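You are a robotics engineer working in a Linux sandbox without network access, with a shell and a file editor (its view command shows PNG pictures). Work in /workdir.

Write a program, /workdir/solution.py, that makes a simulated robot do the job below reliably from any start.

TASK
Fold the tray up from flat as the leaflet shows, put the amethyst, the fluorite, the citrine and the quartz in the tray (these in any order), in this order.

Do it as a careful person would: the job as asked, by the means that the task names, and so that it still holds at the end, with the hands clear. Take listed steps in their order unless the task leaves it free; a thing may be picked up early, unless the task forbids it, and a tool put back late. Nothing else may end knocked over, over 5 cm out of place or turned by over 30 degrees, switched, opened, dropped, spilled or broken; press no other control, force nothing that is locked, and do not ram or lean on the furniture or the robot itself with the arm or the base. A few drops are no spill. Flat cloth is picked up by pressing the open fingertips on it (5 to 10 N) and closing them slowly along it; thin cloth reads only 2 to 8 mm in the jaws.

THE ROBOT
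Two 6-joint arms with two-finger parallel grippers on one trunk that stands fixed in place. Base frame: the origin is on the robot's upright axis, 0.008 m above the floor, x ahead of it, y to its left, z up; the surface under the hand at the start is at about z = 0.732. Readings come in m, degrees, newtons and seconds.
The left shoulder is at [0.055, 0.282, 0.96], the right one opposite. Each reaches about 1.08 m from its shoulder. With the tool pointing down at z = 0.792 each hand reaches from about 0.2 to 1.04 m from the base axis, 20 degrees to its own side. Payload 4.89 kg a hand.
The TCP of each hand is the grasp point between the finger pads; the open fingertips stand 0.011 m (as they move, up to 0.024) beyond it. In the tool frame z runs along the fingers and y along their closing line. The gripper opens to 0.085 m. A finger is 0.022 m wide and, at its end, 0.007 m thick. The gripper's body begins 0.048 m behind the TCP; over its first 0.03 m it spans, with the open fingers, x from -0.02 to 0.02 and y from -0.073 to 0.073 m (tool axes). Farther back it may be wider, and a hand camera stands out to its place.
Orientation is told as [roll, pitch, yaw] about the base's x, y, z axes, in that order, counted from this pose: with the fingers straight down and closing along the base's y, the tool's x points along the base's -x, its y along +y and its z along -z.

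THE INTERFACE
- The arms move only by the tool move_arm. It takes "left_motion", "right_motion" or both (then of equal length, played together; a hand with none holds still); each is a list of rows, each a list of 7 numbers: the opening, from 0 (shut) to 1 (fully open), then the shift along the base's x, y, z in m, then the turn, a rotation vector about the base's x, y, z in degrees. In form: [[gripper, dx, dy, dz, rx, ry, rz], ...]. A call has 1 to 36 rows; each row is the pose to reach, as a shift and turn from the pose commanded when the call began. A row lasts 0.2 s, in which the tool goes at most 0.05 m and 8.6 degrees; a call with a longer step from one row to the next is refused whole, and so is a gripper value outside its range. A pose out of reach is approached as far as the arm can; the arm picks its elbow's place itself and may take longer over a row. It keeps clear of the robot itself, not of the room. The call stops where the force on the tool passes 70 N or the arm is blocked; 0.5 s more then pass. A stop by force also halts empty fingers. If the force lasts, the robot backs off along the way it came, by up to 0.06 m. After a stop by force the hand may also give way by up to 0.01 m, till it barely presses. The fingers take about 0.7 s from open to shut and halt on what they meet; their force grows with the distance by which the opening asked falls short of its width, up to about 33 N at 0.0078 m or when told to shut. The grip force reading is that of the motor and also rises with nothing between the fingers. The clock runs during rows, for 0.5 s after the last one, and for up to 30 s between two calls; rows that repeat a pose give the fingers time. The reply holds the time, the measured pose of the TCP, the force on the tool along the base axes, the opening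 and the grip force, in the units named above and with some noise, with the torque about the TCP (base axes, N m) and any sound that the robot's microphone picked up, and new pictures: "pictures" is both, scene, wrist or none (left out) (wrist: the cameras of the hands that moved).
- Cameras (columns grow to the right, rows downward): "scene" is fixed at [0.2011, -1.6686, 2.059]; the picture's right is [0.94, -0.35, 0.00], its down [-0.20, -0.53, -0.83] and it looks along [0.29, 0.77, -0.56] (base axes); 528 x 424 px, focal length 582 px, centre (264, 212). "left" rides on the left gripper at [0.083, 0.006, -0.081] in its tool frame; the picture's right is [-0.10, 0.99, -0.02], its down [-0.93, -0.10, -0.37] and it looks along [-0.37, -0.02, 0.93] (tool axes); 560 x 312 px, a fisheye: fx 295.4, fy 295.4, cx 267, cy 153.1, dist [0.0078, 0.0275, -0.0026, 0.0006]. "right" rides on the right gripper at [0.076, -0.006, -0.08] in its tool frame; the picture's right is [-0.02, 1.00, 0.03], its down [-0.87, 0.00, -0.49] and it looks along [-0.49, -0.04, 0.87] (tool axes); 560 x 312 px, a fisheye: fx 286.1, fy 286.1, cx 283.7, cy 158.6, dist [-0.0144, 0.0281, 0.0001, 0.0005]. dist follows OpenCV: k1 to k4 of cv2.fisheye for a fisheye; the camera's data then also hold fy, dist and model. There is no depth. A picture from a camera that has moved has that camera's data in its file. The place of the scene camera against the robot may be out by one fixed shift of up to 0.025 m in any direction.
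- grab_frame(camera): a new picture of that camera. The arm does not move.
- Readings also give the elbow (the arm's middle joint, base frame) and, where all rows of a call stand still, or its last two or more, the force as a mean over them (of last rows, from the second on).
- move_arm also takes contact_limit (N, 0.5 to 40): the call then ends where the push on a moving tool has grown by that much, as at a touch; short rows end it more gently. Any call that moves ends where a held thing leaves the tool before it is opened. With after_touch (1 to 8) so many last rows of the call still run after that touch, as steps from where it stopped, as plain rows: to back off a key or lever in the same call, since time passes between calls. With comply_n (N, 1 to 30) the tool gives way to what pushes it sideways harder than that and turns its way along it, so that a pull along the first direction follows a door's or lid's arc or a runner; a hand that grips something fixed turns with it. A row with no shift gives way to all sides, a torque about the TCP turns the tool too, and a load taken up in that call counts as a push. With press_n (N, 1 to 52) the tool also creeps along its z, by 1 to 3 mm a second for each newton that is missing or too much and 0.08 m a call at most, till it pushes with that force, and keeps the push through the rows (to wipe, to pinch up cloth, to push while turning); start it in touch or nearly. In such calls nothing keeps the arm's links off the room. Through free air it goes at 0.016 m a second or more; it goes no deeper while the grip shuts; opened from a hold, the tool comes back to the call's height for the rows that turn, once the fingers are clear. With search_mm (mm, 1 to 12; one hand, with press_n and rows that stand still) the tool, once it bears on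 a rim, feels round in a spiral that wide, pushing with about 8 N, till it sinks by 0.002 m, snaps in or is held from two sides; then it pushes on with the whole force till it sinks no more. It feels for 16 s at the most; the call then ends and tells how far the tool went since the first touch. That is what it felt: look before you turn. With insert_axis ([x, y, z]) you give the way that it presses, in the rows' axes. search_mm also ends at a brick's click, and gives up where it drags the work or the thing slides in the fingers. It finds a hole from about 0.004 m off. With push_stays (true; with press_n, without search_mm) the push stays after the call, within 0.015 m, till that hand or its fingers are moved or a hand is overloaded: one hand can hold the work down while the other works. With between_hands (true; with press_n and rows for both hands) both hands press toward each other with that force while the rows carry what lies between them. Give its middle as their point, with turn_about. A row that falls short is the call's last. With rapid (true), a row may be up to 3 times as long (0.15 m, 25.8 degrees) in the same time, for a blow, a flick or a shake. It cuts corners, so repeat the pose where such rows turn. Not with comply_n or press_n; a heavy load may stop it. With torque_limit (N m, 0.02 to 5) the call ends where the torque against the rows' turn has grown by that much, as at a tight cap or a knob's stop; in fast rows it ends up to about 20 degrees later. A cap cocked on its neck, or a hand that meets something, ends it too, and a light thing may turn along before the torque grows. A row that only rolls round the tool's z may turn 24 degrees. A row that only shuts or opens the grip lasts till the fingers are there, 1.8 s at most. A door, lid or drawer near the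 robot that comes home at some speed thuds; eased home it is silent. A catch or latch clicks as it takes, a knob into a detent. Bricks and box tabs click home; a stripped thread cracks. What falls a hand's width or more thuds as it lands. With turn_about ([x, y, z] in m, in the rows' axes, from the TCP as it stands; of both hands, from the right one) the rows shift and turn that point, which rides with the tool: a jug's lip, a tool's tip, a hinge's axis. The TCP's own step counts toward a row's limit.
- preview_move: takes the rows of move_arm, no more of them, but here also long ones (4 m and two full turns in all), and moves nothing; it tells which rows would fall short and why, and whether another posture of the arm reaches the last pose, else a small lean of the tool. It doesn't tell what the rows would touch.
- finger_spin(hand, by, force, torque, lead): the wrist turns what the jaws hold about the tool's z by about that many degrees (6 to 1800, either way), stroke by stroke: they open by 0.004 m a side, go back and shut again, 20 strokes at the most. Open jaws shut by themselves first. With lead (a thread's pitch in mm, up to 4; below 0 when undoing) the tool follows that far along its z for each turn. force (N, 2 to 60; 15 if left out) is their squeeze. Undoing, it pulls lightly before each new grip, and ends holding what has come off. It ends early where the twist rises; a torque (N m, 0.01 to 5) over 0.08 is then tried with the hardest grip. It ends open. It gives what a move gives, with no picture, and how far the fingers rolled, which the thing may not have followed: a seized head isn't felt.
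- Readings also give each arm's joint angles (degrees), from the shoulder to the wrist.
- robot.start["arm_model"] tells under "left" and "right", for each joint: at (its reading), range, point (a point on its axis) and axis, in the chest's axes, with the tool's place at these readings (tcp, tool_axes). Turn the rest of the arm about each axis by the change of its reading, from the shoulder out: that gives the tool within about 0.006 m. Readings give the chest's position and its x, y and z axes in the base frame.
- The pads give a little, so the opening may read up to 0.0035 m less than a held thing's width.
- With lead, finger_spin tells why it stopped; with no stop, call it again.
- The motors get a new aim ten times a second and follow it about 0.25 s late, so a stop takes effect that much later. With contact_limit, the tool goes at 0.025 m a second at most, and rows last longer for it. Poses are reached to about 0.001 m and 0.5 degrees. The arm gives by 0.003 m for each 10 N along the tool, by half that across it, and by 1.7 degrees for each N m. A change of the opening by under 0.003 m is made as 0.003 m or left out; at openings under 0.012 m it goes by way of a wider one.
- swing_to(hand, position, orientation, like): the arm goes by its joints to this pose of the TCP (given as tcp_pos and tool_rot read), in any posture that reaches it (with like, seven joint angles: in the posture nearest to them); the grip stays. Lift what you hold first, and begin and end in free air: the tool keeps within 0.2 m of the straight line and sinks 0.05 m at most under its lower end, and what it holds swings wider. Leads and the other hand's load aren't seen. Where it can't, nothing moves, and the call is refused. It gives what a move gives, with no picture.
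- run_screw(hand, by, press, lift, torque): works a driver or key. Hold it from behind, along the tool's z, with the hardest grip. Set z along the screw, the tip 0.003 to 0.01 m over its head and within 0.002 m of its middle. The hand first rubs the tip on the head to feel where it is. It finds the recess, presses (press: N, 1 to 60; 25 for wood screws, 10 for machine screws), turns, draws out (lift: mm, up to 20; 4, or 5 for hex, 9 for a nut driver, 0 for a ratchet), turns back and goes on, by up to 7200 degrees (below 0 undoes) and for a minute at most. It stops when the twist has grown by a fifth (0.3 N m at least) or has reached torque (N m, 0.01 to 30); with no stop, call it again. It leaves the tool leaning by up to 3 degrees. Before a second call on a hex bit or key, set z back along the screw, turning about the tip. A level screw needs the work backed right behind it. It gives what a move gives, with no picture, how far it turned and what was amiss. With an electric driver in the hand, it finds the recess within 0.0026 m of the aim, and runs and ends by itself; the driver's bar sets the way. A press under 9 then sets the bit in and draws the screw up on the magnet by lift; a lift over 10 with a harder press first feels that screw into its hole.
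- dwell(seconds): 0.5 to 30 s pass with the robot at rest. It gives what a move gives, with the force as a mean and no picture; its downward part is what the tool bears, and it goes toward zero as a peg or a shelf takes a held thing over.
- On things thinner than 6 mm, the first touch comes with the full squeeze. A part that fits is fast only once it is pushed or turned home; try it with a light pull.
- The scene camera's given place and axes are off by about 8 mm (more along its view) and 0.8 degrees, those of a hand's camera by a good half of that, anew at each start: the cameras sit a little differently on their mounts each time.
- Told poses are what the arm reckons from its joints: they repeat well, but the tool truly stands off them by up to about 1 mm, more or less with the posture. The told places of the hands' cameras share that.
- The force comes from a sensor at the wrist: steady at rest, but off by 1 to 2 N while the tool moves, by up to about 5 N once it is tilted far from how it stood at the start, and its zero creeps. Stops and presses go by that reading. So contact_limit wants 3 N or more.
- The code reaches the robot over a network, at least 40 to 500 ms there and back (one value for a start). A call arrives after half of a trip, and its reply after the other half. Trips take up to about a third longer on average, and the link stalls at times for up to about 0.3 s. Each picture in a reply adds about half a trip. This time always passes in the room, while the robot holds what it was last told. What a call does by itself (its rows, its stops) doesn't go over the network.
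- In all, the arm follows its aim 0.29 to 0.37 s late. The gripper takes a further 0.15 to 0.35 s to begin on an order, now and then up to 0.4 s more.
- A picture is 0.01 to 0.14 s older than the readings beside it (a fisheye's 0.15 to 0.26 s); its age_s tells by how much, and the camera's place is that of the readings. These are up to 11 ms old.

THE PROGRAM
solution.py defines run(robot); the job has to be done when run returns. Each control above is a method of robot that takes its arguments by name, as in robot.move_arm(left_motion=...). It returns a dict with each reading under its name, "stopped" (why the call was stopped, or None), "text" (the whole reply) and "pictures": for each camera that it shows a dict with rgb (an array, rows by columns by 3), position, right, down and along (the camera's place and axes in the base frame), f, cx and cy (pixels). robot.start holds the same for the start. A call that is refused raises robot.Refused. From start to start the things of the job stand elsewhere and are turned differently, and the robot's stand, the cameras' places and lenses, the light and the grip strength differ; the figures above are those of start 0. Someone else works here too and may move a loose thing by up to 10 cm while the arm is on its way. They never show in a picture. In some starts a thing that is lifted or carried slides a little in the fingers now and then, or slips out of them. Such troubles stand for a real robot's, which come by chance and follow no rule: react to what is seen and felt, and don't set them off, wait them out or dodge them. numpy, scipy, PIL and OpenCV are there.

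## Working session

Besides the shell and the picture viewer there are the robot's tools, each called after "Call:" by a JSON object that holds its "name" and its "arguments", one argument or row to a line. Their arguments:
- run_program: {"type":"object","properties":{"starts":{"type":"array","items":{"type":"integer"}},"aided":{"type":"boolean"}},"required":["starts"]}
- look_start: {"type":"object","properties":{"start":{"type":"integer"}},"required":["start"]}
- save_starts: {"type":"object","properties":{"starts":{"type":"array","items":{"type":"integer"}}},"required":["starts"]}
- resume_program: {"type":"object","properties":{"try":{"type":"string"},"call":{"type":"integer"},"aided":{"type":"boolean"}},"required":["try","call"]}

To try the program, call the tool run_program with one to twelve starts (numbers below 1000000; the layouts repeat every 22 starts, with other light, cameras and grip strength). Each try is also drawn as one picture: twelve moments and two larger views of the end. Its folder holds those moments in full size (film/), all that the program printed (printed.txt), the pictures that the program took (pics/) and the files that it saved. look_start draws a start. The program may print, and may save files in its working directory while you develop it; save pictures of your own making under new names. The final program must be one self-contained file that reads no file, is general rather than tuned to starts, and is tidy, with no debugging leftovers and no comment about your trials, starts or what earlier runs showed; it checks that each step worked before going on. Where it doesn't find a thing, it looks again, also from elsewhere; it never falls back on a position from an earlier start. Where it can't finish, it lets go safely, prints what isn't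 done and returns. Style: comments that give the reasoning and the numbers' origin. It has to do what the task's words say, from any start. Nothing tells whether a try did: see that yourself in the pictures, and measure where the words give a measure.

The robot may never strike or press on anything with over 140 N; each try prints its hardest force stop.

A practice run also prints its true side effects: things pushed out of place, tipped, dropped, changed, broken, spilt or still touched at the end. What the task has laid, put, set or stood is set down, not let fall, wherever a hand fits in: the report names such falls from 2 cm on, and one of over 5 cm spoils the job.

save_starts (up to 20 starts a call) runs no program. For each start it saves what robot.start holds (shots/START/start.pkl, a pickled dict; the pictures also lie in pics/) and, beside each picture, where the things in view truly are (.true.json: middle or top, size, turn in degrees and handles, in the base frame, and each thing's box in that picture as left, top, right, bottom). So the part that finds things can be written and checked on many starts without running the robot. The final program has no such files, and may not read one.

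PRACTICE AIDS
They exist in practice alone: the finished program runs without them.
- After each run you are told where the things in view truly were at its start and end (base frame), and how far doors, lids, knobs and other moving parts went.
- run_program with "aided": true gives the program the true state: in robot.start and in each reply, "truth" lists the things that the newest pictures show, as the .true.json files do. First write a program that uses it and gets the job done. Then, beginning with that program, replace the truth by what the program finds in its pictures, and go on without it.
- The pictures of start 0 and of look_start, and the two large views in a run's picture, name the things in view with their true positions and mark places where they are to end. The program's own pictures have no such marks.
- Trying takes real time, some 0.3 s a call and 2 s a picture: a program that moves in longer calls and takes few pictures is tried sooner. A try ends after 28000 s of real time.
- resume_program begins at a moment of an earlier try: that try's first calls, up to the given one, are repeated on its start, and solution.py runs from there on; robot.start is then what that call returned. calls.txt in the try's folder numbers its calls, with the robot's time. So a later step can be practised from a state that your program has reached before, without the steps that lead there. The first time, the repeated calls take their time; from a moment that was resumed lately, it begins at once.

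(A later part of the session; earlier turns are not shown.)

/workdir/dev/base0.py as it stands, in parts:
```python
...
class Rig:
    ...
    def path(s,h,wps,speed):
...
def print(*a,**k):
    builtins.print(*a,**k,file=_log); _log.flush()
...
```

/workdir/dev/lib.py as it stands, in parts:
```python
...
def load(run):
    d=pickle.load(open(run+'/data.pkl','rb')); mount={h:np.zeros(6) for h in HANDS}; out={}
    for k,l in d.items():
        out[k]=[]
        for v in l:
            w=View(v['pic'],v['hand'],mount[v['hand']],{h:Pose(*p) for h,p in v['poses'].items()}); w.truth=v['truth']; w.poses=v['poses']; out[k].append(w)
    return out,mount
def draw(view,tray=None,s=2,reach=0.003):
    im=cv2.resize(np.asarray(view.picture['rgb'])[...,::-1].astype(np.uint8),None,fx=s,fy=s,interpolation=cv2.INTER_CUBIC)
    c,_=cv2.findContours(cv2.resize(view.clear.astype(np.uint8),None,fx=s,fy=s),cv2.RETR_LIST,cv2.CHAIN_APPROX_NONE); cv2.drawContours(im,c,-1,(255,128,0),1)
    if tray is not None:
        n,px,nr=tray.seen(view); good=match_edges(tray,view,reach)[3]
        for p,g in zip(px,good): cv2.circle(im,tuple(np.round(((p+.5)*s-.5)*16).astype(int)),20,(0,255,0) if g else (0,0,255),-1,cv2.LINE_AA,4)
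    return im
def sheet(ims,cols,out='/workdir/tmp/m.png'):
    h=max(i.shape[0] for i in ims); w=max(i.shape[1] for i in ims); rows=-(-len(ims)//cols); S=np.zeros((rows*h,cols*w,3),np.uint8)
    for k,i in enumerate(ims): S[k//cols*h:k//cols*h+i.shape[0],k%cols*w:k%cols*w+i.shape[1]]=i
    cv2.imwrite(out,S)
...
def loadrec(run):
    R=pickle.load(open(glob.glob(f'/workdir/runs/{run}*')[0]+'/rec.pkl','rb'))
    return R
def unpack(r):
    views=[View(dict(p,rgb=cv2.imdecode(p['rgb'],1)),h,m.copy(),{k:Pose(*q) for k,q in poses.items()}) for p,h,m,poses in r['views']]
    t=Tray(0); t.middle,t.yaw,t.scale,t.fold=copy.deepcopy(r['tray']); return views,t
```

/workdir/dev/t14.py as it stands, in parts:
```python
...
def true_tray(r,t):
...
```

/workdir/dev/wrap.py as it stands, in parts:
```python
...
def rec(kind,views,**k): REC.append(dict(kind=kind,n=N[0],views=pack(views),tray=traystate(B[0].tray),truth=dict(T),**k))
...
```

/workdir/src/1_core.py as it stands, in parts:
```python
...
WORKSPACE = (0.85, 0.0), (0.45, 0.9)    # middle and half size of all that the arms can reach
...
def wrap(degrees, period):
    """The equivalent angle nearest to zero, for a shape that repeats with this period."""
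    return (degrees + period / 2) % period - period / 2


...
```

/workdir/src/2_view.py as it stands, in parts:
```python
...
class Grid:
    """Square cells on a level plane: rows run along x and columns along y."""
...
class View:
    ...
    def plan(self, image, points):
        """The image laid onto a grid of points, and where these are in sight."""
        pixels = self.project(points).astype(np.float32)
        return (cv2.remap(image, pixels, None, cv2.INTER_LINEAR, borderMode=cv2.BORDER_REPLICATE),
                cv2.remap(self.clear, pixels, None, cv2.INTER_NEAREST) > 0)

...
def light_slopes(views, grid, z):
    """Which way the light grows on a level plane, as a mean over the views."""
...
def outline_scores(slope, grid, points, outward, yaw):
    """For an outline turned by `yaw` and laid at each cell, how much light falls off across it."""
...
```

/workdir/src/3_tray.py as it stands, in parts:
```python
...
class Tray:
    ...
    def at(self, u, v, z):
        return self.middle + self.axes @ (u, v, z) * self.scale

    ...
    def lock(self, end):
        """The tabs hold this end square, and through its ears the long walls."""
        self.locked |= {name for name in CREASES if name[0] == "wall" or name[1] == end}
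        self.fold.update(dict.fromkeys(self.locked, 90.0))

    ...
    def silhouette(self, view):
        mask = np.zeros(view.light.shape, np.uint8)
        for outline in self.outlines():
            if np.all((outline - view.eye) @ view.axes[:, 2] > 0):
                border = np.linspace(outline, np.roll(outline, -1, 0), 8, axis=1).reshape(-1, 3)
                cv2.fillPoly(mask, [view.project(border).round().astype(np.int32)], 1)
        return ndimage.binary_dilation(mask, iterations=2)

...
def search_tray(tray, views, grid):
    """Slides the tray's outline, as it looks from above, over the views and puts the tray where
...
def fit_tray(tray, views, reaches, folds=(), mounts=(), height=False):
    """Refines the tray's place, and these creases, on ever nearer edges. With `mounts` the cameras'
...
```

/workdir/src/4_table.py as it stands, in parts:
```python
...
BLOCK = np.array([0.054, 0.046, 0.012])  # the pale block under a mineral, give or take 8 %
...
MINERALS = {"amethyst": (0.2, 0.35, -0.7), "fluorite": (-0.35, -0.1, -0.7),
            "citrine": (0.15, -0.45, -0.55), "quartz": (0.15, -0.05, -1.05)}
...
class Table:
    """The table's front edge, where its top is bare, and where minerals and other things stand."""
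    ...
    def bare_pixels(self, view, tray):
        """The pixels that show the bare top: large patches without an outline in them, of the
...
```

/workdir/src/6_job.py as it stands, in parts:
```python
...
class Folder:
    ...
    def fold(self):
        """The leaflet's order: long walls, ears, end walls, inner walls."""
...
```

View /workdir/runs/043_start120/film.png

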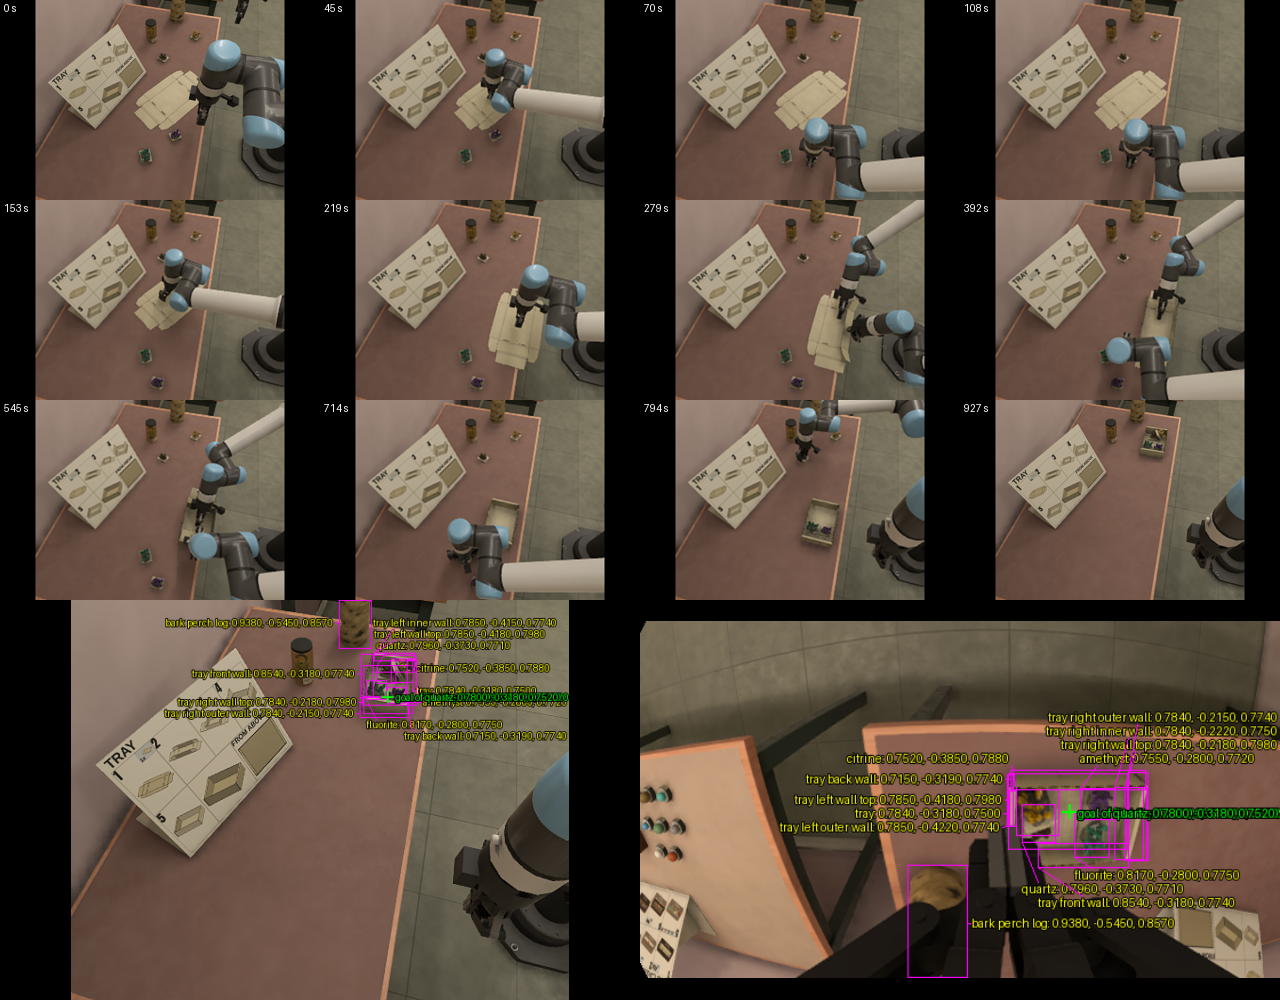

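```bash
cd /workdir && awk -F'[# ]' '$2>=325 && $2<=392' runs/043_start120/log.txt | cut -c1-260; echo ======; awk -F'[# ]' '$2>=225 && $2<=312' runs/043_start125/log.txt | cut -c1-260
```

```text
#326 t772 fit_tray [0.92] err 0.6,-0.4,-0.3;0.6  L0,0,0/0/33 R0,1,1/0/36 | 
#326 t772 minerals_in [(38.0, -28.0), (36.0, 34.0)] L0,0,0/0/33 R0,1,1/0/36 | 
#331 t784 find_block [ 0.945 -0.156  0.748] 159 1.04 L-0,-0,0/0/33 R-0,-0,0/75/0 | 
#331 t784 name_mineral quartz L-0,-0,0/0/33 R-0,-0,0/75/0 | 
#331 t784 choose_grip right [-21.  -4.   0.] True L-0,-0,0/0/33 R-0,-0,0/75/0 | 
#335 t796 take True L-0,-0,0/0/34 R0,1,-0/47/43 | quar=(945,-156,786,-21,0)
#336    >> right hand out of reach, approached as far as the arm can: row 17 (row 17: joint 3 at its end (1 is at the shoulder); short by 0.011 m and 0.0 degrees)
#338 t804 carry True (-57,-9,13) L-0,0,0/0/33 R-0,1,1/47/43 | quar=(772,182,777,-2,0)
#341 t810 let_go  L-0,-0,0/0/32 R-0,-0,0/55/0 | tray=(764,235,750,88,0) amet=(734,272,772,-2,0) fluo=(797,272,775,-3,0) quar=(772,179,771,-1,0)
#341 t810 move True L-0,-0,0/0/32 R-0,-0,0/55/0 | 
#345 t820 fit_tray [0.91] err 0.0,-0.4,-0.3;0.4  L-0,-0,0/0/33 R0,1,1/0/36 | 
#345 t820 minerals_in [(-54.0, -4.0), (38.0, -28.0), (36.0, 34.0)] L-0,-0,0/0/33 R0,1,1/0/36 | 
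#349 t826 find_block None L-0,-0,0/76/0 R-0,0,1/0/36 | 
#349 t826 move False L-0,-0,0/76/0 R-0,0,1/0/36 | 
#360 t842 fit_tray [0.86  nan 0.85 0.83 0.86 0.83] err 0.4,-0.7,-0.3;0.2  L-0,0,0/0/33 R1,-0,1/0/36 | 
#360 t842 sort_out [(0.787, -0.381)] L-0,0,0/0/33 R1,-0,1/0/36 | 
#362 t846 fit_tray [0.9] err 0.1,-0.2,-0.3;0.5  L-0,-0,0/0/33 R1,0,1/0/36 | 
#362 t846 minerals_in [(38.0, -32.0), (-54.0, -6.0), (36.0, 34.0)] L-0,-0,0/0/33 R1,0,1/0/36 | 
#367 t856 find_block [ 0.783 -0.386  0.748] 69 1.08 L-0,-0,0/0/32 R0,0,0/76/0 | 
#367 t856 name_mineral citrine L-0,-0,0/0/32 R0,0,0/76/0 | 
#367 t856 choose_grip right [69.  0.  0.] True L-0,-0,0/0/32 R0,0,0/76/0 | 
#371 t868 take True L-0,-0,0/0/33 R0,0,-1/48/43 | citr=(783,-386,789,-111,0)
#372    >> right hand out of reach, approached as far as the arm can: row 23 (row 23: joint 3 at its end (1 is at the shoulder); short by 0.016 m and 0.0 degrees)
#373 t876 carry False (-65,-1,45) L-1,0,0/0/33 R1,1,1/48/43 | citr=(763,170,814,179,0)
#375 t882 carry True (-612,-39,45) L-0,0,0/0/32 R1,2,3/48/43 | liw=84 lwt=95 tray=(785,-314,750,90,0) amet=(755,-277,772,0,0) fluo=(817,-276,775,2,0) citr=(786,-379,813,180,2) quar=(796,-369,771,0,0)
#378 t888 let_go  L-0,0,0/0/33 R0,0,1/57/0 | tray=(784,-318,750,90,0) amet=(755,-280,772,0,0) fluo=(817,-280,775,2,0) citr=(752,-385,788,-158,55) quar=(796,-373,771,0,0)
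#378 t888 move False L-0,0,0/0/33 R0,0,1/57/0 | 
#390 t904 fit_tray [ 0. nan  0.  0.  0.  0.] err -19.9,552.8,-0.3;-1.5  L-1,0,0/0/33 R-0,-0,1/0/37 | 
#390 t904 search_tray  L-1,0,0/0/33 R-0,-0,1/0/37 | 
#390 t904 fit_tray [ nan 0.    nan 0.2  0.16 0.38] err -46.6,-208.2,-0.3;89.6  L-1,0,0/0/33 R-0,-0,1/0/37 | 
======
#225 t576 fit_tray [0.92] err -0.4,-1.2,-0.4;0.4  L-0,0,1/0/24 R-0,-0,-1/0/25 | 
#225 t576 minerals_in [] L-0,0,1/0/24 R-0,-0,-1/0/25 | 
#230 t589 find_block [0.829 0.245 0.748] 48 1.08 L-0,0,1/75/0 R-1,0,-0/0/25 | 
#230 t589 name_mineral amethyst L-0,0,1/75/0 R-1,0,-0/0/25 | 
#230 t589 choose_grip left [48.  0.  0.] True L-0,0,1/75/0 R-1,0,-0/0/25 | 
#234 t601 take True L-0,1,-1/49/31 R-1,1,-1/0/26 | amet=(828,245,790,-131,0)
#237 t610 carry True (37,-31,6) L-0,0,1/49/32 R-0,0,0/0/26 | amet=(731,2,775,174,0)
#240 t615 let_go  L-0,0,0/57/0 R-0,1,-0/0/25 | 
#240 t615 move True L-0,0,0/57/0 R-0,1,-0/0/25 | 
#244 t626 fit_tray [0.93] err -0.1,-1.0,-0.4;0.4  L0,0,1/0/26 R-0,0,-0/0/25 | 
#244 t626 minerals_in [(36.0, -36.0)] L0,0,1/0/26 R-0,0,-0/0/25 | 
#249 t637 find_block [0.783 0.346 0.748] 87 1.08 L0,0,0/75/0 R-0,0,0/0/26 | 
#249 t637 name_mineral fluorite L0,0,0/75/0 R-0,0,0/0/26 | 
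#249 t637 choose_grip left [87.  0.  0.] True L0,0,0/75/0 R-0,0,0/0/26 | 
#253 t651 take True L0,1,3/42/32 R-0,0,0/0/26 | fluo=(784,344,773,-93,1)
#255 t658 carry False (37,32,25) L0,0,1/41/32 R0,0,0/0/25 | fluo=(666,9,777,174,4)
#257 t663 carry True (386,-44,25) L-1,1,1/41/32 R0,-0,0/0/26 | tray=(803,285,750,83,0) amet=(839,312,775,172,0) fluo=(782,348,777,-180,3)
#260 t668 let_go  L-1,1,0/50/0 R-0,-0,-0/0/26 | tray=(802,289,750,83,0) amet=(838,315,775,172,0) fluo=(781,351,775,180,0)
#260 t668 move False L-1,1,0/50/0 R-0,-0,-0/0/26 | 
#272 t685 fit_tray [0.   0.   0.   0.01 0.   0.  ] err -105.3,-325.3,-0.4;-0.0  L-0,1,-0/0/26 R-1,-0,-0/0/25 | 
#272 t685 search_tray  L-0,1,-0/0/26 R-1,-0,-0/0/25 | 
#272 t685 fit_tray [0.91  nan 0.81 0.93 0.9  0.78] err 0.6,-1.1,-0.4;-0.2  L-0,1,-0/0/26 R-1,-0,-0/0/25 | 
#272 t685 sort_out [(0.787, -0.33), (1.0, -0.303)] L-0,1,-0/0/26 R-1,-0,-0/0/25 | 
#274 t690 fit_tray [0.93] err 0.7,-0.8,-0.4;-0.2  L-0,1,0/0/26 R-0,0,-1/0/26 | 
#274 t690 minerals_in [(64.0, 34.0), (32.0, -26.0)] L-0,1,0/0/26 R-0,0,-1/0/26 | 
#279 t703 find_block [ 0.994 -0.297  0.748] 108 1.04 L-0,1,0/0/26 R1,1,-1/76/0 | 
#279 t703 name_mineral quartz L-0,1,0/0/26 R1,1,-1/76/0 | 
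#279 t703 choose_grip right [18. -8.  0.] False L-0,1,0/0/26 R1,1,-1/76/0 | 
#283 t714 take True L0,1,0/0/25 R-0,0,-2/56/31 | quar=(995,-296,786,109,0)
#286 t720 carry True (-568,-187,5) L-0,1,0/0/26 R-0,1,-0/56/31 | quar=(918,-299,769,91,0)
#289 t726 let_go  L-0,1,0/0/26 R0,0,-0/64/0 | 
#289 t726 move True L-0,1,0/0/26 R0,0,-0/64/0 | 
#292 t733 fit_tray [0.93] err 0.6,-0.5,-0.4;-0.3  L-0,1,0/0/26 R0,1,-0/0/23 | 
#292 t733 minerals_in [(64.0, 34.0), (32.0, -26.0)] L-0,1,0/0/26 R0,1,-0/0/23 | 
#297 t745 find_block [ 0.917 -0.3    0.748] 90 1.04 L-0,1,0/0/26 R-1,0,-0/76/0 | 
#297 t745 name_mineral quartz L-0,1,0/0/26 R-1,0,-0/76/0 | 
#297 t745 choose_grip right [90.  0.  0.] True L-0,1,0/0/26 R-1,0,-0/76/0 | 
#301 t758 take True L-0,1,0/0/26 R0,0,-2/48/32 | quar=(917,-299,787,91,0)
#302    >> right hand out of reach, approached as far as the arm can: row 32 (row 32: joint 3 at its end (1 is at the shoulder); short by 0.011 m and 0.0 degrees)
#303    >> right hand out of reach, approached as far as the arm can: row 1 (row 1: joint 3 at its end (1 is at the shoulder); short by 0.026 m and 0.0 degrees)
#305 t772 carry False (-126,48,100) L-0,1,0/0/25 R-0,0,-0/48/31 | quar=(738,170,866,-7,0)
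#309 t786 carry True (-657,-106,97) L-1,1,1/0/26 R-0,1,-0/48/31 | quar=(825,-378,863,1,1)
#310    >> heard: thud
#312 t791 let_go  L-0,1,0/0/25 R-1,0,-0/56/0 | quar=(824,-377,769,-1,0)
#312 t791 move False L-0,1,0/0/25 R-1,0,-0/56/0 | 
```

```bash
cd /workdir && awk -F'[# ]' '$2>=268 && $2<=412' runs/043_start115/log.txt | grep -v fit_tray | cut -c1-200; echo ======; awk -F'[# ]' '$2>=245' runs/043_start118/log.txt | grep -v fit_tray| cut -c1-200
```

```text
#268 t619 carry True (37,-32,6) L0,-0,1/46/40 R-0,0,0/0/32 | amet=(780,201,767,3,0)
#271 t624 let_go  L-0,-0,0/54/0 R0,1,0/0/32 | 
#271 t624 move True L-0,-0,0/54/0 R0,1,0/0/32 | 
#273 t626 minerals_in [(36.0, -28.0)] L-0,-0,0/0/34 R0,0,0/0/32 | 
#277 t634 find_block [0.994 0.411 0.742] 129 0.92 L-0,-1,1/75/0 R-0,0,0/0/32 | 
#277 t634 name_mineral fluorite L-0,-1,1/75/0 R-0,0,0/0/32 | 
#277 t634 choose_grip left [-51. -12.   0.] True L-0,-1,1/75/0 R-0,0,0/0/32 | 
#279 t641 take False L-1,-0,2/62/0 R-0,0,0/0/32 | fluo=(1047,440,765,-145,0)
#282 t646 let_go  L-1,-0,1/70/0 R-0,0,0/0/32 | fluo=(1049,442,765,-147,0)
#282 t646 move False L-1,-0,1/70/0 R-0,0,0/0/32 | 
#294 t660 sort_out [(0.724, -0.321), (0.775, -0.183), (1.048, 0.441)] L-0,0,0/0/34 R-0,-0,0/0/32 | 
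#296 t664 minerals_in [(36.0, -28.0)] L0,-0,0/0/34 R0,1,0/0/31 | 
#300 t672 find_block [1.046 0.44  0.742] 33 1.08 L-2,-0,2/75/0 R0,1,0/0/32 | 
#300 t672 name_mineral fluorite L-2,-0,2/75/0 R0,1,0/0/32 | 
#300 t672 choose_grip left [ 33. -24.  -0.] False L-2,-0,2/75/0 R0,1,0/0/32 | 
#304 t683 take True L-2,0,1/48/40 R0,1,0/0/32 | fluo=(1049,442,783,-147,0)
#307 t689 carry True (260,-188,8) L-2,1,2/48/39 R-0,1,0/0/32 | fluo=(931,431,765,-180,0)
#310 t694 let_go  L-2,0,2/56/0 R-0,1,0/0/32 | 
#310 t694 move True L-2,0,2/56/0 R-0,1,0/0/32 | 
#312 t698 minerals_in [(36.0, -28.0)] L-0,-0,0/0/34 R0,1,0/0/32 | 
#316 t705 find_block [0.922 0.431 0.742] 90 0.92 L0,-0,1/76/0 R0,0,0/0/32 | 
#316 t705 name_mineral fluorite L0,-0,1/76/0 R0,0,0/0/32 | 
#316 t705 choose_grip left [90.  0.  0.] True L0,-0,1/76/0 R0,0,0/0/32 | 
#318 t712 take False L0,-0,1/63/0 R0,0,0/0/32 | 
#321 t716 let_go  L-0,-0,0/71/0 R0,1,0/0/32 | 
#321 t716 move False L-0,-0,0/71/0 R0,1,0/0/32 | 
#333 t732 sort_out [(0.727, -0.324), (0.769, -0.195), (0.934, 0.435)] L-0,0,0/0/34 R-0,0,1/0/32 | 
#335 t736 minerals_in [(36.0, -28.0)] L0,-0,0/0/34 R0,1,0/0/32 | 
#340 t747 find_block [ 0.769 -0.189  0.742] 39 1.08 L-0,-0,0/0/34 R0,1,0/75/0 | 
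#340 t747 name_mineral citrine L-0,-0,0/0/34 R0,1,0/75/0 | 
#340 t747 choose_grip right [39.  0.  0.] True L-0,-0,0/0/34 R0,1,0/75/0 | 
#344 t757 take True L0,-0,0/0/34 R0,1,-1/49/40 | citr=(769,-188,782,39,0)
#347 t766 carry True (-37,-32,6) L0,-0,0/0/34 R-0,0,1/49/41 | citr=(784,128,768,3,0)
#350 t771 let_go  L0,-0,0/0/34 R-0,0,1/58/0 | 
#350 t771 move True L0,-0,0/0/34 R-0,0,1/58/0 | 
#353 t779 minerals_in [(36.0, -28.0), (-34.0, -26.0)] L0,-0,0/0/34 R0,1,0/0/34 | 
#358 t789 find_block [ 0.724 -0.323  0.742] 18 1.00 L0,-0,0/0/34 R0,0,0/76/0 | 
#358 t789 name_mineral quartz L0,-0,0/0/34 R0,0,0/76/0 | 
#358 t789 choose_grip right [18.  0.  0.] True L0,-0,0/0/34 R0,0,0/76/0 | 
#362 t800 take True L0,-0,0/0/34 R-0,0,-0/46/39 | quar=(724,-323,780,-162,0)
#365 t809 carry True (-37,32,12) L0,-0,0/0/34 R-0,0,1/46/40 | quar=(719,125,766,-178,1)
#368 t814 let_go  L0,-0,1/0/34 R-0,0,1/54/0 | 
#368 t814 move True L0,-0,1/0/34 R-0,0,1/54/0 | 
#371 t823 minerals_in [(36.0, -28.0), (-34.0, 36.0), (-36.0, -22.0)] L0,-0,0/0/34 R0,1,0/0/34 | 
#375 t830 find_block [0.922 0.431 0.742] 90 0.92 L0,-1,0/76/0 R-0,0,1/0/34 | 
#375 t830 name_mineral fluorite L0,-1,0/76/0 R-0,0,1/0/34 | 
#375 t830 choose_grip left [90.  0.  0.] True L0,-1,0/76/0 R-0,0,1/0/34 | 
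#377 t836 take False L0,0,-0/62/0 R-0,0,0/0/34 | fluo=(928,431,765,-179,0)
#380 t841 let_go  L-0,-0,1/70/0 R0,1,0/0/34 | 
#380 t841 move False L-0,-0,1/70/0 R0,1,0/0/34 | 
#391 t855 sort_out [(0.937, 0.438)] L-0,0,0/0/34 R0,0,0/0/34 | 
#393 t860 minerals_in [(36.0, -28.0), (-34.0, 36.0), (-34.0, -22.0)] L0,-0,0/0/34 R0,1,1/0/34 | 
#397 t867 find_block [0.928 0.431 0.742] 0 1.08 L-0,-0,0/76/0 R0,1,0/0/34 | 
#397 t867 name_mineral fluorite L-0,-0,0/76/0 R0,1,0/0/34 | 
#397 t867 choose_grip left [0. 0. 0.] True L-0,-0,0/76/0 R0,1,0/0/34 | 
#401 t879 take True L-0,-0,-0/48/40 R0,1,1/0/34 | fluo=(928,430,783,-180,0)
#404 t887 carry True (36,32,6) L0,0,1/48/40 R0,0,0/0/34 | fluo=(716,198,768,-177,0)
#407 t892 let_go  L-0,-0,1/56/0 R-0,0,1/0/34 | 
#407 t892 move True L-0,-0,1/56/0 R-0,0,1/0/34 | 
#409 t895 minerals_in [(34.0, -26.0), (-34.0, 36.0), (36.0, 20.0), (-36.0, -22.0)] L0,0,1/0/33 R-0,0,0/0/34 | 
======
#245 t587 take True L0,0,-1/48/20 R0,0,-0/0/15 | amet=(771,460,785,-87,0)
#248 t596 carry True (37,-32,5) L1,-0,1/48/21 R0,0,-0/0/15 | amet=(833,99,770,1,0)
#251 t602 let_go  L0,0,0/56/0 R0,-0,-0/0/15 | 
#251 t602 move True L0,0,0/56/0 R0,-0,-0/0/15 | 
#253 t604 minerals_in [(36.0, -28.0)] L0,1,-0/0/17 R0,-0,-0/0/15 | 
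#257 t612 find_block [1.053 0.434 0.744] 9 0.96 L-1,-0,-1/76/0 R0,0,-0/0/15 | 
#257 t612 name_mineral fluorite L-1,-0,-1/76/0 R0,0,-0/0/15 | 
#257 t612 choose_grip left [  9. -20.   0.] False L-1,-0,-1/76/0 R0,0,-0/0/15 | 
#261 t628 take True L0,1,-2/44/20 R1,0,-0/0/15 | fluo=(1054,434,784,9,0)
#264 t634 carry True (379,-130,7) L-1,0,0/44/19 R0,0,-0/0/15 | fluo=(929,444,766,0,0)
#267 t639 let_go  L-0,0,-1/53/0 R1,0,-1/0/15 | 
#267 t639 move True L-0,0,-1/53/0 R1,0,-1/0/15 | 
#269 t643 minerals_in [(36.0, -28.0)] L-0,1,-0/0/17 R0,0,-0/0/15 | 
#273 t651 find_block [0.929 0.444 0.744] 0 0.96 L0,-0,-0/75/0 R0,0,0/0/15 | 
#273 t651 name_mineral fluorite L0,-0,-0/75/0 R0,0,0/0/15 | 
#273 t651 choose_grip left [0. 0. 0.] True L0,-0,-0/75/0 R0,0,0/0/15 | 
#277 t667 take True L0,0,-1/44/20 R0,0,0/0/15 | fluo=(929,444,784,0,0)
#280 t676 carry True (37,32,5) L1,1,1/44/19 R0,0,-0/0/15 | fluo=(770,99,768,0,0)
#283 t681 let_go  L0,1,-0/53/0 R0,0,-1/0/15 | 
#283 t681 move True L0,1,-0/53/0 R0,0,-1/0/15 | 
#285 t683 minerals_in [(36.0, -26.0), (38.0, 24.0)] L1,1,0/0/17 R0,0,-1/0/15 | 
#290 t696 find_block [ 0.939 -0.101  0.744] 90 1.04 L0,1,0/0/17 R1,0,-1/76/0 | 
#290 t696 name_mineral quartz L0,1,0/0/17 R1,0,-1/76/0 | 
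#290 t696 choose_grip right [ 0. -8.  0.] False L0,1,0/0/17 R1,0,-1/76/0 | 
#294 t707 take True L-0,0,0/0/17 R1,1,-2/55/21 | quar=(941,-101,783,-91,0)
#297 t713 carry True (-206,19,4) L1,1,0/0/18 R1,1,0/55/20 | quar=(786,-145,765,-91,0)
#300 t718 let_go  L1,1,0/0/17 R0,0,-1/63/0 | 
#300 t718 move True L1,1,0/0/17 R0,0,-1/63/0 | 
#304 t728 minerals_in [(38.0, -28.0), (38.0, 24.0)] L1,0,0/0/18 R1,0,-1/0/16 | 
#309 t739 find_block [ 0.786 -0.144  0.744] 90 1.04 L0,0,-0/0/17 R1,0,-1/75/0 | 
#309 t739 name_mineral quartz L0,0,-0/0/17 R1,0,-1/75/0 | 
#309 t739 choose_grip right [90.  0.  0.] True L0,0,-0/0/17 R1,0,-1/75/0 | 
#313 t756 take True L0,0,-0/0/18 R0,0,-2/46/20 | quar=(786,-144,783,-91,0)
#316 t764 carry True (-36,-32,11) L0,0,0/0/17 R1,0,-0/46/20 | quar=(833,26,768,-180,1)
#319 t769 let_go  L0,0,-0/0/17 R0,0,-1/55/0 | 
#319 t769 move True L0,0,-0/0/17 R0,0,-1/55/0 | 
#322 t778 minerals_in [(36.0, -26.0), (-34.0, -26.0), (38.0, 28.0)] L1,0,-0/0/17 R1,1,-1/0/16 | 
#327 t790 find_block [ 0.879 -0.22   0.744] 102 1.08 L1,0,-0/0/17 R0,0,-0/75/0 | 
#327 t790 name_mineral citrine L1,0,-0/0/17 R0,0,-0/75/0 | 
#327 t790 choose_grip right [-78.   0.   0.] True L1,0,-0/0/17 R0,0,-0/75/0 | 
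#331 t803 take True L1,0,0/0/16 R0,0,-2/50/20 | citr=(879,-221,785,102,0)
#334 t812 carry True (-37,32,6) L1,0,0/0/17 R0,0,0/50/20 | citr=(770,24,770,-179,0)
#337 t817 let_go  L1,0,0/0/17 R0,1,-1/58/0 | 
#337 t817 move True L1,0,0/0/17 R0,1,-1/58/0 | 
#341 t827 minerals_in [(-36.0, 22.0), (36.0, -26.0), (-36.0, -24.0), (38.0, 24.0)] L1,0,-0/0/17 R0,0,-0/0/16 | 
```

```bash
cd /workdir; cat dev/lib.py; cat dev/t14.py; cat dev/t15.py; nproc; ls runs | tail -30
```

```text
import glob,pickle,sys,os,time
for f in sorted(glob.glob('/workdir/src/*.py')): exec(compile(open(f).read(),f,'exec'))
np.set_printoptions(suppress=True,precision=3,linewidth=200)
sys.path.insert(0,'/workdir')
def load(run):
    d=pickle.load(open(run+'/data.pkl','rb')); mount={h:np.zeros(6) for h in HANDS}; out={}
    for k,l in d.items():
        out[k]=[]
        for v in l:
            w=View(v['pic'],v['hand'],mount[v['hand']],{h:Pose(*p) for h,p in v['poses'].items()}); w.truth=v['truth']; w.poses=v['poses']; out[k].append(w)
    return out,mount
def draw(view,tray=None,s=2,reach=0.003):
    im=cv2.resize(np.asarray(view.picture['rgb'])[...,::-1].astype(np.uint8),None,fx=s,fy=s,interpolation=cv2.INTER_CUBIC)
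    c,_=cv2.findContours(cv2.resize(view.clear.astype(np.uint8),None,fx=s,fy=s),cv2.RETR_LIST,cv2.CHAIN_APPROX_NONE); cv2.drawContours(im,c,-1,(255,128,0),1)
    if tray is not None:
        n,px,nr=tray.seen(view); good=match_edges(tray,view,reach)[3]
        for p,g in zip(px,good): cv2.circle(im,tuple(np.round(((p+.5)*s-.5)*16).astype(int)),20,(0,255,0) if g else (0,0,255),-1,cv2.LINE_AA,4)
    return im
def sheet(ims,cols,out='/workdir/tmp/m.png'):
    h=max(i.shape[0] for i in ims); w=max(i.shape[1] for i in ims); rows=-(-len(ims)//cols); S=np.zeros((rows*h,cols*w,3),np.uint8)
    for k,i in enumerate(ims): S[k//cols*h:k//cols*h+i.shape[0],k%cols*w:k%cols*w+i.shape[1]]=i
    cv2.imwrite(out,S)
RUNS=sorted(glob.glob('/workdir/runs/02[2-4]_*'),key=lambda r:int(r[-3:]))
def loadc(run):
    d,mount=load(run); m,yaw,scale,mo=pickle.load(open(run+'/cal.pkl','rb'))
    for h in HANDS: mount[h][:]=mo[h]
    tray=Tray(m[2]); tray.middle=m; tray.yaw=yaw; tray.scale=scale
    return d,tray
def loadrec(run):
    R=pickle.load(open(glob.glob(f'/workdir/runs/{run}*')[0]+'/rec.pkl','rb'))
    return R
def unpack(r):
    views=[View(dict(p,rgb=cv2.imdecode(p['rgb'],1)),h,m.copy(),{k:Pose(*q) for k,q in poses.items()}) for p,h,m,poses in r['views']]
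    t=Tray(0); t.middle,t.yaw,t.scale,t.fold=copy.deepcopy(r['tray']); return views,t
# replays all tracking calls of a run with the present model, state taken from the truth with noise
from lib import *
def true_tray(r,t):
    T=r['truth']; c=T['tray']; t.middle[:2]=c['centre'][:2]; t.yaw=c['yaw']%180
    # which sign do 'left'/'front' have in my frame
    s=1 if (c['yaw']%360)>=180 else -1
    g=lambda n:T.get('tray '+n,{}).get('now')
    def put(k,n):
        if g(n) is not None: t.fold[k]=float(g(n))+1e-3
    put(('wall',s),'front wall'); put(('wall',-s),'back wall')
    for e,w in ((s,'left'),(-s,'right')):
        put(('outer',e),w+' outer wall'); put(('top',e),w+' wall top'); put(('inner',e),w+' inner wall'); put(('ear',e,s),w+' front ear'); put(('ear',e,-s),w+' back ear')
    for e in (1,-1):
        if t.fold['inner',e]>80: t.lock(e)
    return t
if __name__=='__main__':
    R=loadrec(sys.argv[1]); ims=[]; rng=np.random.default_rng(0)
    for r in R:
        if r['kind']!='track': continue
        V,t=unpack(r); t=true_tray(r,t); t0=copy.deepcopy(t); t.middle[:2]+=rng.uniform(-.004,.004,2); t.yaw+=rng.uniform(-1,1)
        sh=fit_tray(t,V,(0.012,0.006,0.003),folds=t.loose())
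        t2=copy.deepcopy(t0); t2.middle[:2]+=(.05,.07); search_tray(t2,V,Grid(t2.middle,0.36,0.004))
        print(r['n'],sh.round(2),((t.middle-t0.middle)[:2]*1e3).round(1),round(t.yaw-t0.yaw,1),{n:round(t.fold[n]-t0.fold[n]) for n in NAMES if abs(t.fold[n]-t0.fold[n])>5},'search',((t2.middle-t0.middle)[:2]*1e3).round(),round(t2.yaw-t0.yaw))
        if str(r['n']) in sys.argv[2:]: ims.append(draw(V[0],t,1.5))
    if ims: sheet(ims,2)
from lib import *
from t14 import true_tray
ims=[]
for a in sys.argv[1:]:
    run,n=a.split(':'); r=[r for r in loadrec(run) if r['n']==int(n)][-1]; V,tray=unpack(r); view=V[0]
    if r['kind']=='track': tray=true_tray(r,tray); fit_tray(tray,V,(0.006,0.003))
    grid = Grid((0, 0), (0.085, 0.058), 0.002)
    rgb, clear = view.plan(view.rgb, tray.middle + grid.at(0.03) @ tray.axes.T)
    colour = np.log(rgb + 5)
    tint = colour - np.median(colour[rgb[..., 1] >= np.percentile(rgb[..., 1], 80)], 0)
    f=lambda x:cv2.applyColorMap(np.clip(x*255,0,255).astype(np.uint8),cv2.COLORMAP_JET)
    ims.append(cv2.resize(np.hstack([rgb[...,::-1].astype(np.uint8),f(np.ptp(tint,axis=2)/.5),f(-tint.mean(2)/1.6)]),None,fx=3,fy=3,interpolation=0))
    print(a,[(tray.local(p)[:2]*1e3).round().tolist() for p in minerals_in(tray,view)])
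sheet(ims,2)
2
026_start110
027_start110
028_start110
029_start110
030_start110
031_start110
032_start110
033_start110
034_start111
035_start112
036_start113
036_start114
036_start116
036_start117
036_start122
036_start123
037_start114
038_start117
039_start114
040_start114
041_start114
042_start117
043_start115
043_start118
043_start119
043_start120
043_start121
043_start124
043_start125
043_start126
```

```bash
cd /workdir/dev && cat > t16.py <<'E'
# find_block variants against the truth on all recorded block views
from lib import *
def cases(first=33):
    out=[]
    for d in sorted(glob.glob('/workdir/runs/0*')):
        if int(os.path.basename(d)[:3])<first or not os.path.exists(d+'/rec.pkl'): continue
        for r in pickle.load(open(d+'/rec.pkl','rb')):
            if r['kind']!='block' or not r['truth']: continue
            ms=[(np.linalg.norm(np.array(r['truth'][m]['centre'])[:2]-r['near'][:2]),m) for m in MINERALS if m in r['truth']]
            dist,m=min(ms); out.append((os.path.basename(d),r,m if dist<0.035 else None))
    return out
def views_of(r):
    V,t=unpack(r)
    for v in V: v.clear*=~t.silhouette(v)
    return V
if __name__=='__main__':
    C=cases(); S=[]
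    for d,r,m in C:
        V=views_of(r); near=r['near']; grid=Grid(near,0.075,0.001)
        S.append((d,r['n'],m,near,r['truth'].get(m),[light_slopes([v],grid,near[2]+BLOCK[2]) for v in V],light_slopes(V,grid,near[2]+BLOCK[2]),[v.plan(v.rgb,grid.at(near[2]+BLOCK[2]))[0].astype(np.uint8) for v in V]))
    pickle.dump(S,open('/workdir/tmp/blocks.pkl','wb')); print(len(S),sum(s[2] is None for s in S)); print(S[-1][4])
    ims=[cv2.resize(np.hstack(s[7])[...,::-1],None,fx=2,fy=2) for s in S if s[0]=='043_start115' and s[2]=='fluorite']
    sheet(ims,2)
E
python3 t16.py
```

```text
132 20
{'name': 'quartz', 'centre': [0.873, -0.348, 0.754], 'size': [0.054, 0.046, 0.039], 'yaw': 157.0, 'tilt': 0, 'foot_top_z': [0.734, 0.773]}
```

View /workdir/tmp/m.png

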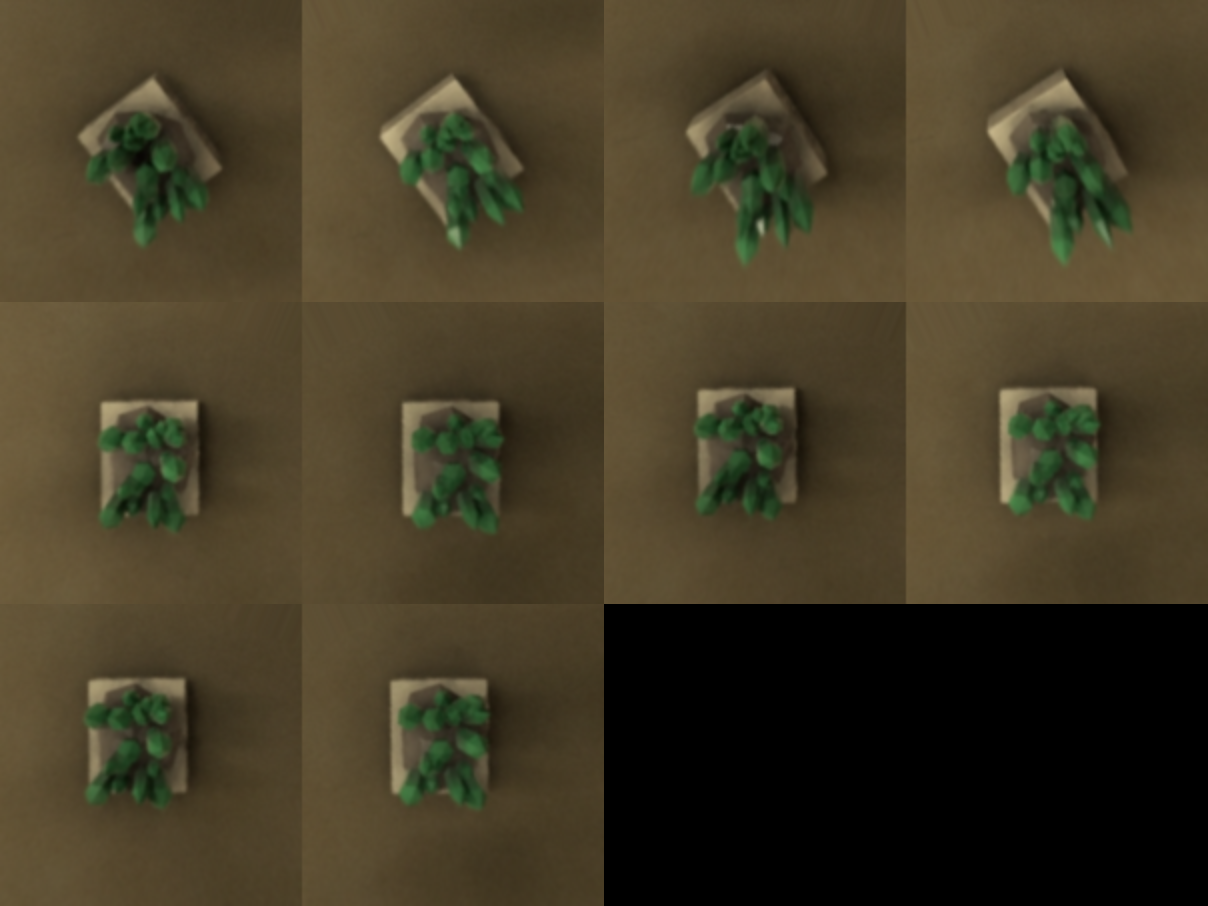

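```bash
cd /workdir/dev && cat > t17.py <<'E'
from lib import *
S=pickle.load(open('/workdir/tmp/blocks.pkl','rb'))
ends = np.array([(s / 2, t, 0) for s in (1, -1) for t in np.linspace(-0.48, 0.48, 25)])
square = np.r_[ends, ends[:, [1, 0, 2]]]
out=[]
for d,n,m,near,tr,_,slope,_ in S:
    grid=Grid(near,0.075,0.001); allowed = np.linalg.norm(grid.xy - near[:2], axis=2) < 0.035
    c=[]
    for yaw in range(0,180,3):
        for size in np.linspace(0.92,1.08,5):
            sc=allowed*outline_scores(slope,grid,square*BLOCK*size,np.trunc(2*square),yaw)/100
            xy=grid.xy[np.unravel_index(sc.argmax(),grid.shape)]
            ok=bool(tr) and abs(wrap(yaw-tr['yaw'],180))<7 and np.linalg.norm(xy-tr['centre'][:2])<0.004
            c.append((sc.max(),size,ok,xy[0],xy[1],yaw))
    out.append((d,n,m,tr,np.array(c)))
pickle.dump(out,open('/workdir/tmp/blocks2.pkl','wb'))
E
time python3 t17.py; cat > t18.py <<'E'
from lib import *
O=pickle.load(open('/workdir/tmp/blocks2.pkl','rb'))
for p in (0,0.5,1,1.5):
    rat=[];best=[];none=[]
    for d,n,m,tr,c in O:
        s=c[:,0]*c[:,1]**p
        if not tr: none.append(round(s.max(),2)); continue
        good=s[c[:,2]>0].max(initial=0); bad=s[(c[:,2]==0)&((np.abs(wrap(c[:,5]-tr['yaw'],180))>20)|(np.linalg.norm(c[:,3:5]-tr['centre'][:2],axis=1)>.005))].max()
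        rat.append((round(good/bad,2),round(good,2),d[-3:],n,m[:2])); best.append(good)
    print(p,[tuple(map(str,r)) for r in sorted(rat)[:8]],np.sort(best)[:5].round(2),'none',np.sort(none)[-6:])
E
python3 t18.py | tr -d "'"
```

```text
0 [(0.0, 0.0, 120, 349, qu), (0.0, 0.0, 125, 424, fl), (0.0, 0.0, 125, 504, fl), (0.0, 0.0, 125, 582, fl), (0.0, 0.0, 125, 660, fl), (0.92, 0.54, 115, 277, fl), (0.94, 0.61, 115, 316, fl), (0.97, 0.5, 121, 278, am)] [0. 0. 0. 0. 0.] none [0.13 0.13 0.14 0.14 0.14 0.14]
0.5 [(0.0, 0.0, 120, 349, qu), (0.0, 0.0, 125, 424, fl), (0.0, 0.0, 125, 504, fl), (0.0, 0.0, 125, 582, fl), (0.0, 0.0, 125, 660, fl), (1.0, 0.56, 115, 277, fl), (1.02, 0.5, 121, 278, am), (1.02, 0.63, 115, 316, fl)] [0. 0. 0. 0. 0.] none [0.14 0.14 0.14 0.14 0.14 0.14]
1 [(0.0, 0.0, 120, 349, qu), (0.0, 0.0, 125, 424, fl), (0.0, 0.0, 125, 504, fl), (0.0, 0.0, 125, 582, fl), (0.0, 0.0, 125, 660, fl), (1.08, 0.51, 121, 278, am), (1.08, 0.58, 115, 277, fl), (1.11, 0.4, 118, 257, fl)] [0. 0. 0. 0. 0.] none [0.14 0.14 0.14 0.14 0.14 0.15]
1.5 [(0.0, 0.0, 120, 349, qu), (0.0, 0.0, 125, 424, fl), (0.0, 0.0, 125, 504, fl), (0.0, 0.0, 125, 582, fl), (0.0, 0.0, 125, 660, fl), (1.15, 0.52, 121, 278, am), (1.16, 0.4, 118, 257, fl), (1.17, 0.6, 115, 277, fl)] [0. 0. 0. 0. 0.] none [0.15 0.15 0.15 0.15 0.15 0.16]
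real	1m39.757s
user	1m39.557s
sys	0m0.349s
```

```bash
cd /workdir/dev && sed -i 's/for p in (0,0.5,1,1.5)/for p in (1.5,2,2.5)/; s/sorted(rat)\[:8\]/sorted(rat)[5:10]/' t18.py && python3 t18.py | tr -d "'"; cat > t19.py <<'E'
from lib import *
from t14 import true_tray
R=loadrec('043_start120'); ims=[]
for r in R:
    if r['kind']=='track' and r['n'] in (390,):
        V,t=unpack(r); t=true_tray(r,t); t0=copy.deepcopy(t)
        print(fit_tray(t,V,(0.012,0.006,0.003)),t.middle,t.yaw)
        t2=copy.deepcopy(t0); search_tray(t2,V,Grid(*WORKSPACE,0.004)); print(t2.middle,t2.yaw)
        t3=copy.deepcopy(t0); search_tray(t3,V,Grid(t0.middle,0.2,0.004)); print(t3.middle,t3.yaw)
        ims=[draw(V[i],t2,1.2) for i in (1,3)]; break
sheet(ims,2)
E
python3 t19.py
```

```text
1.5 [(1.15, 0.52, 121, 278, am), (1.16, 0.4, 118, 257, fl), (1.17, 0.6, 115, 277, fl), (1.2, 0.68, 115, 316, fl), (1.23, 0.69, 115, 375, fl)] [0. 0. 0. 0. 0.] none [0.15 0.15 0.15 0.15 0.15 0.16]
2 [(1.21, 0.4, 118, 257, fl), (1.22, 0.53, 121, 278, am), (1.24, 0.52, 124, 28, fl), (1.25, 0.51, 119, 291, ci), (1.25, 0.63, 115, 277, fl)] [0. 0. 0. 0. 0.] none [0.15 0.15 0.15 0.15 0.16 0.16]
2.5 [(1.17, 0.51, 124, 28, fl), (1.2, 0.51, 119, 291, ci), (1.2, 0.54, 120, 27, am), (1.25, 0.4, 118, 257, fl), (1.27, 0.61, 119, 240, fl)] [0. 0. 0. 0. 0.] none [0.16 0.16 0.16 0.16 0.16 0.17]
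[  nan 0.829 0.61  0.827 0.643 0.822] [ 0.785 -0.318  0.748] 90.35345578591036
[ 0.738 -0.524  0.748] 0.0
[ 0.74  -0.278  0.748] 0.0
```

View /workdir/tmp/m.png

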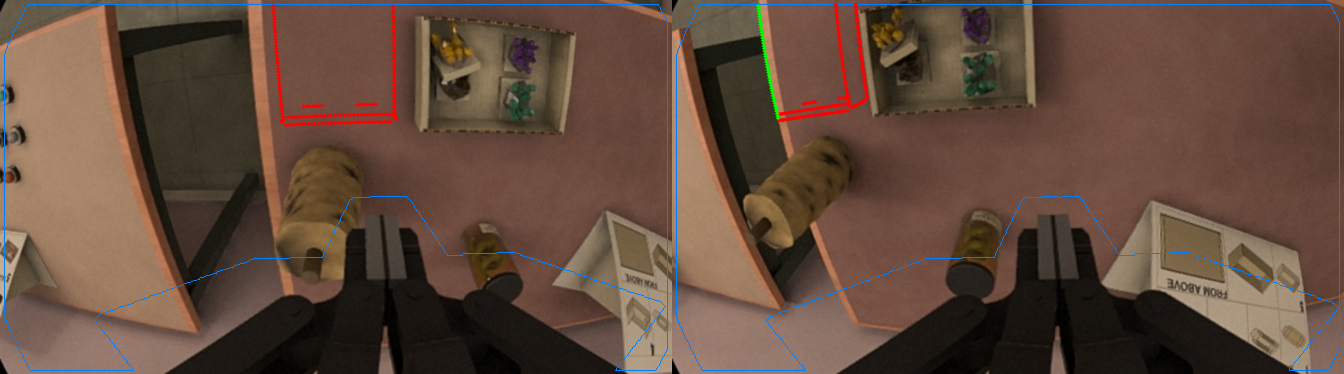

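```bash
cd /workdir/dev && cat > t20.py <<'E'
# how well does the search find a moved tray, by state
from lib import *
import pickle
def table_of(d):
    f=sorted(glob.glob(d+'/state*.pkl'))[0]; s=pickle.load(open(f,'rb')); t=Table.__new__(Table); t.__dict__.update(s['table']); t.grid=Grid(*WORKSPACE,0.003); return t
def samples():
  for d in sorted(glob.glob('/workdir/runs/036_*')+glob.glob('/workdir/runs/04[3]_*')):
    R=[r for r in pickle.load(open(d+'/rec.pkl','rb')) if r['kind']=='track']; T=table_of(d)
    top=[r for r in R if all(abs(v[3][v[1]][1][2,2]+1)<.01 for v in r['views'])]
    st=lambda r:sum(a>10 for a in r['tray'][3].values())
    pick=[r for r in top if st(r)==1][-1:]+[r for r in top if st(r)==12 and len(r['views'])==1][1::3][:2]+[r for r in top if st(r)==12 and len(r['views'])==6][:1]
    yield d,T,[(st(r),r) for r in pick]
if __name__=='__main__':
  for d,T,rs in samples():
    out=[]
    for s,r in rs:
        V,t=unpack(r); [t.lock(e) for e in (1,-1) if t.fold['inner',e]==90]
        c=r['truth']['tray']; res=''
        for mode in (0,1):
            t2=copy.deepcopy(t); t2.middle[:2]=np.array(c['centre'][:2])+(.06,.08)
            if mode:
                for v in V: v.light=np.where(T.bare_pixels(v,t2),0,100).astype(np.float32)
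            search_tray(t2,V,Grid(t2.middle,0.36,0.004) if len(V)==1 else Grid(*WORKSPACE,0.004))
            e=np.linalg.norm(t2.middle[:2]-c['centre'][:2]); res+=f' {e*1e3:.0f}/{abs(wrap(t2.yaw-c["yaw"],180)):.0f}'
        out.append(f'{s}x{len(V)}:'+res)
    print(d[-3:],' | '.join(out))
E
time python3 t20.py
```

```text
113 1x1: 0/0 4/0 | 12x1: 4/1 6/1 | 12x1: 20/0 6/0
114 1x1: 0/0 4/0
116 1x1: 0/0 131/87 | 12x1: 0/0 4/0 | 12x1: 4/0 4/0
117 1x1: 0/0 0/0 | 12x1: 4/3 4/0 | 12x1: 4/0 4/0 | 12x6: 2/0 7/0
122 1x1: 0/0 4/0 | 12x1: 4/0 4/0 | 12x1: 8/0 4/0
123 1x1: 0/0 4/0 | 12x1: 0/0 6/0 | 12x1: 4/0 6/0
115 1x1: 0/0 4/0 | 12x1: 4/3 4/0 | 12x1: 4/3 4/0 | 12x6: 1/3 3/0
118 1x1: 4/0 4/0 | 12x1: 4/0 6/0 | 12x1: 4/0 6/0
119 1x1: 0/0 4/0 | 12x1: 8/1 4/1 | 12x1: 8/0 4/0
120 1x1: 0/0 130/87 | 12x1: 48/0 4/0 | 12x1: 48/0 4/0 | 12x6: 4/3 2/0
121 1x1: 0/0 4/0 | 12x1: 4/3 4/0 | 12x1: 8/3 4/0
124 1x1: 0/0 4/0 | 12x1: 4/3 4/0 | 12x1: 24/3 4/0
125 1x1: 0/0 6/0 | 12x1: 8/3 8/0 | 12x1: 8/3 4/0 | 12x6: 4/3 4/0
126 1x1: 4/0 4/0 | 12x1: 6/0 4/0 | 12x1: 4/0 4/0
real	0m41.527s
user	0m41.266s
sys	0m0.340s
```

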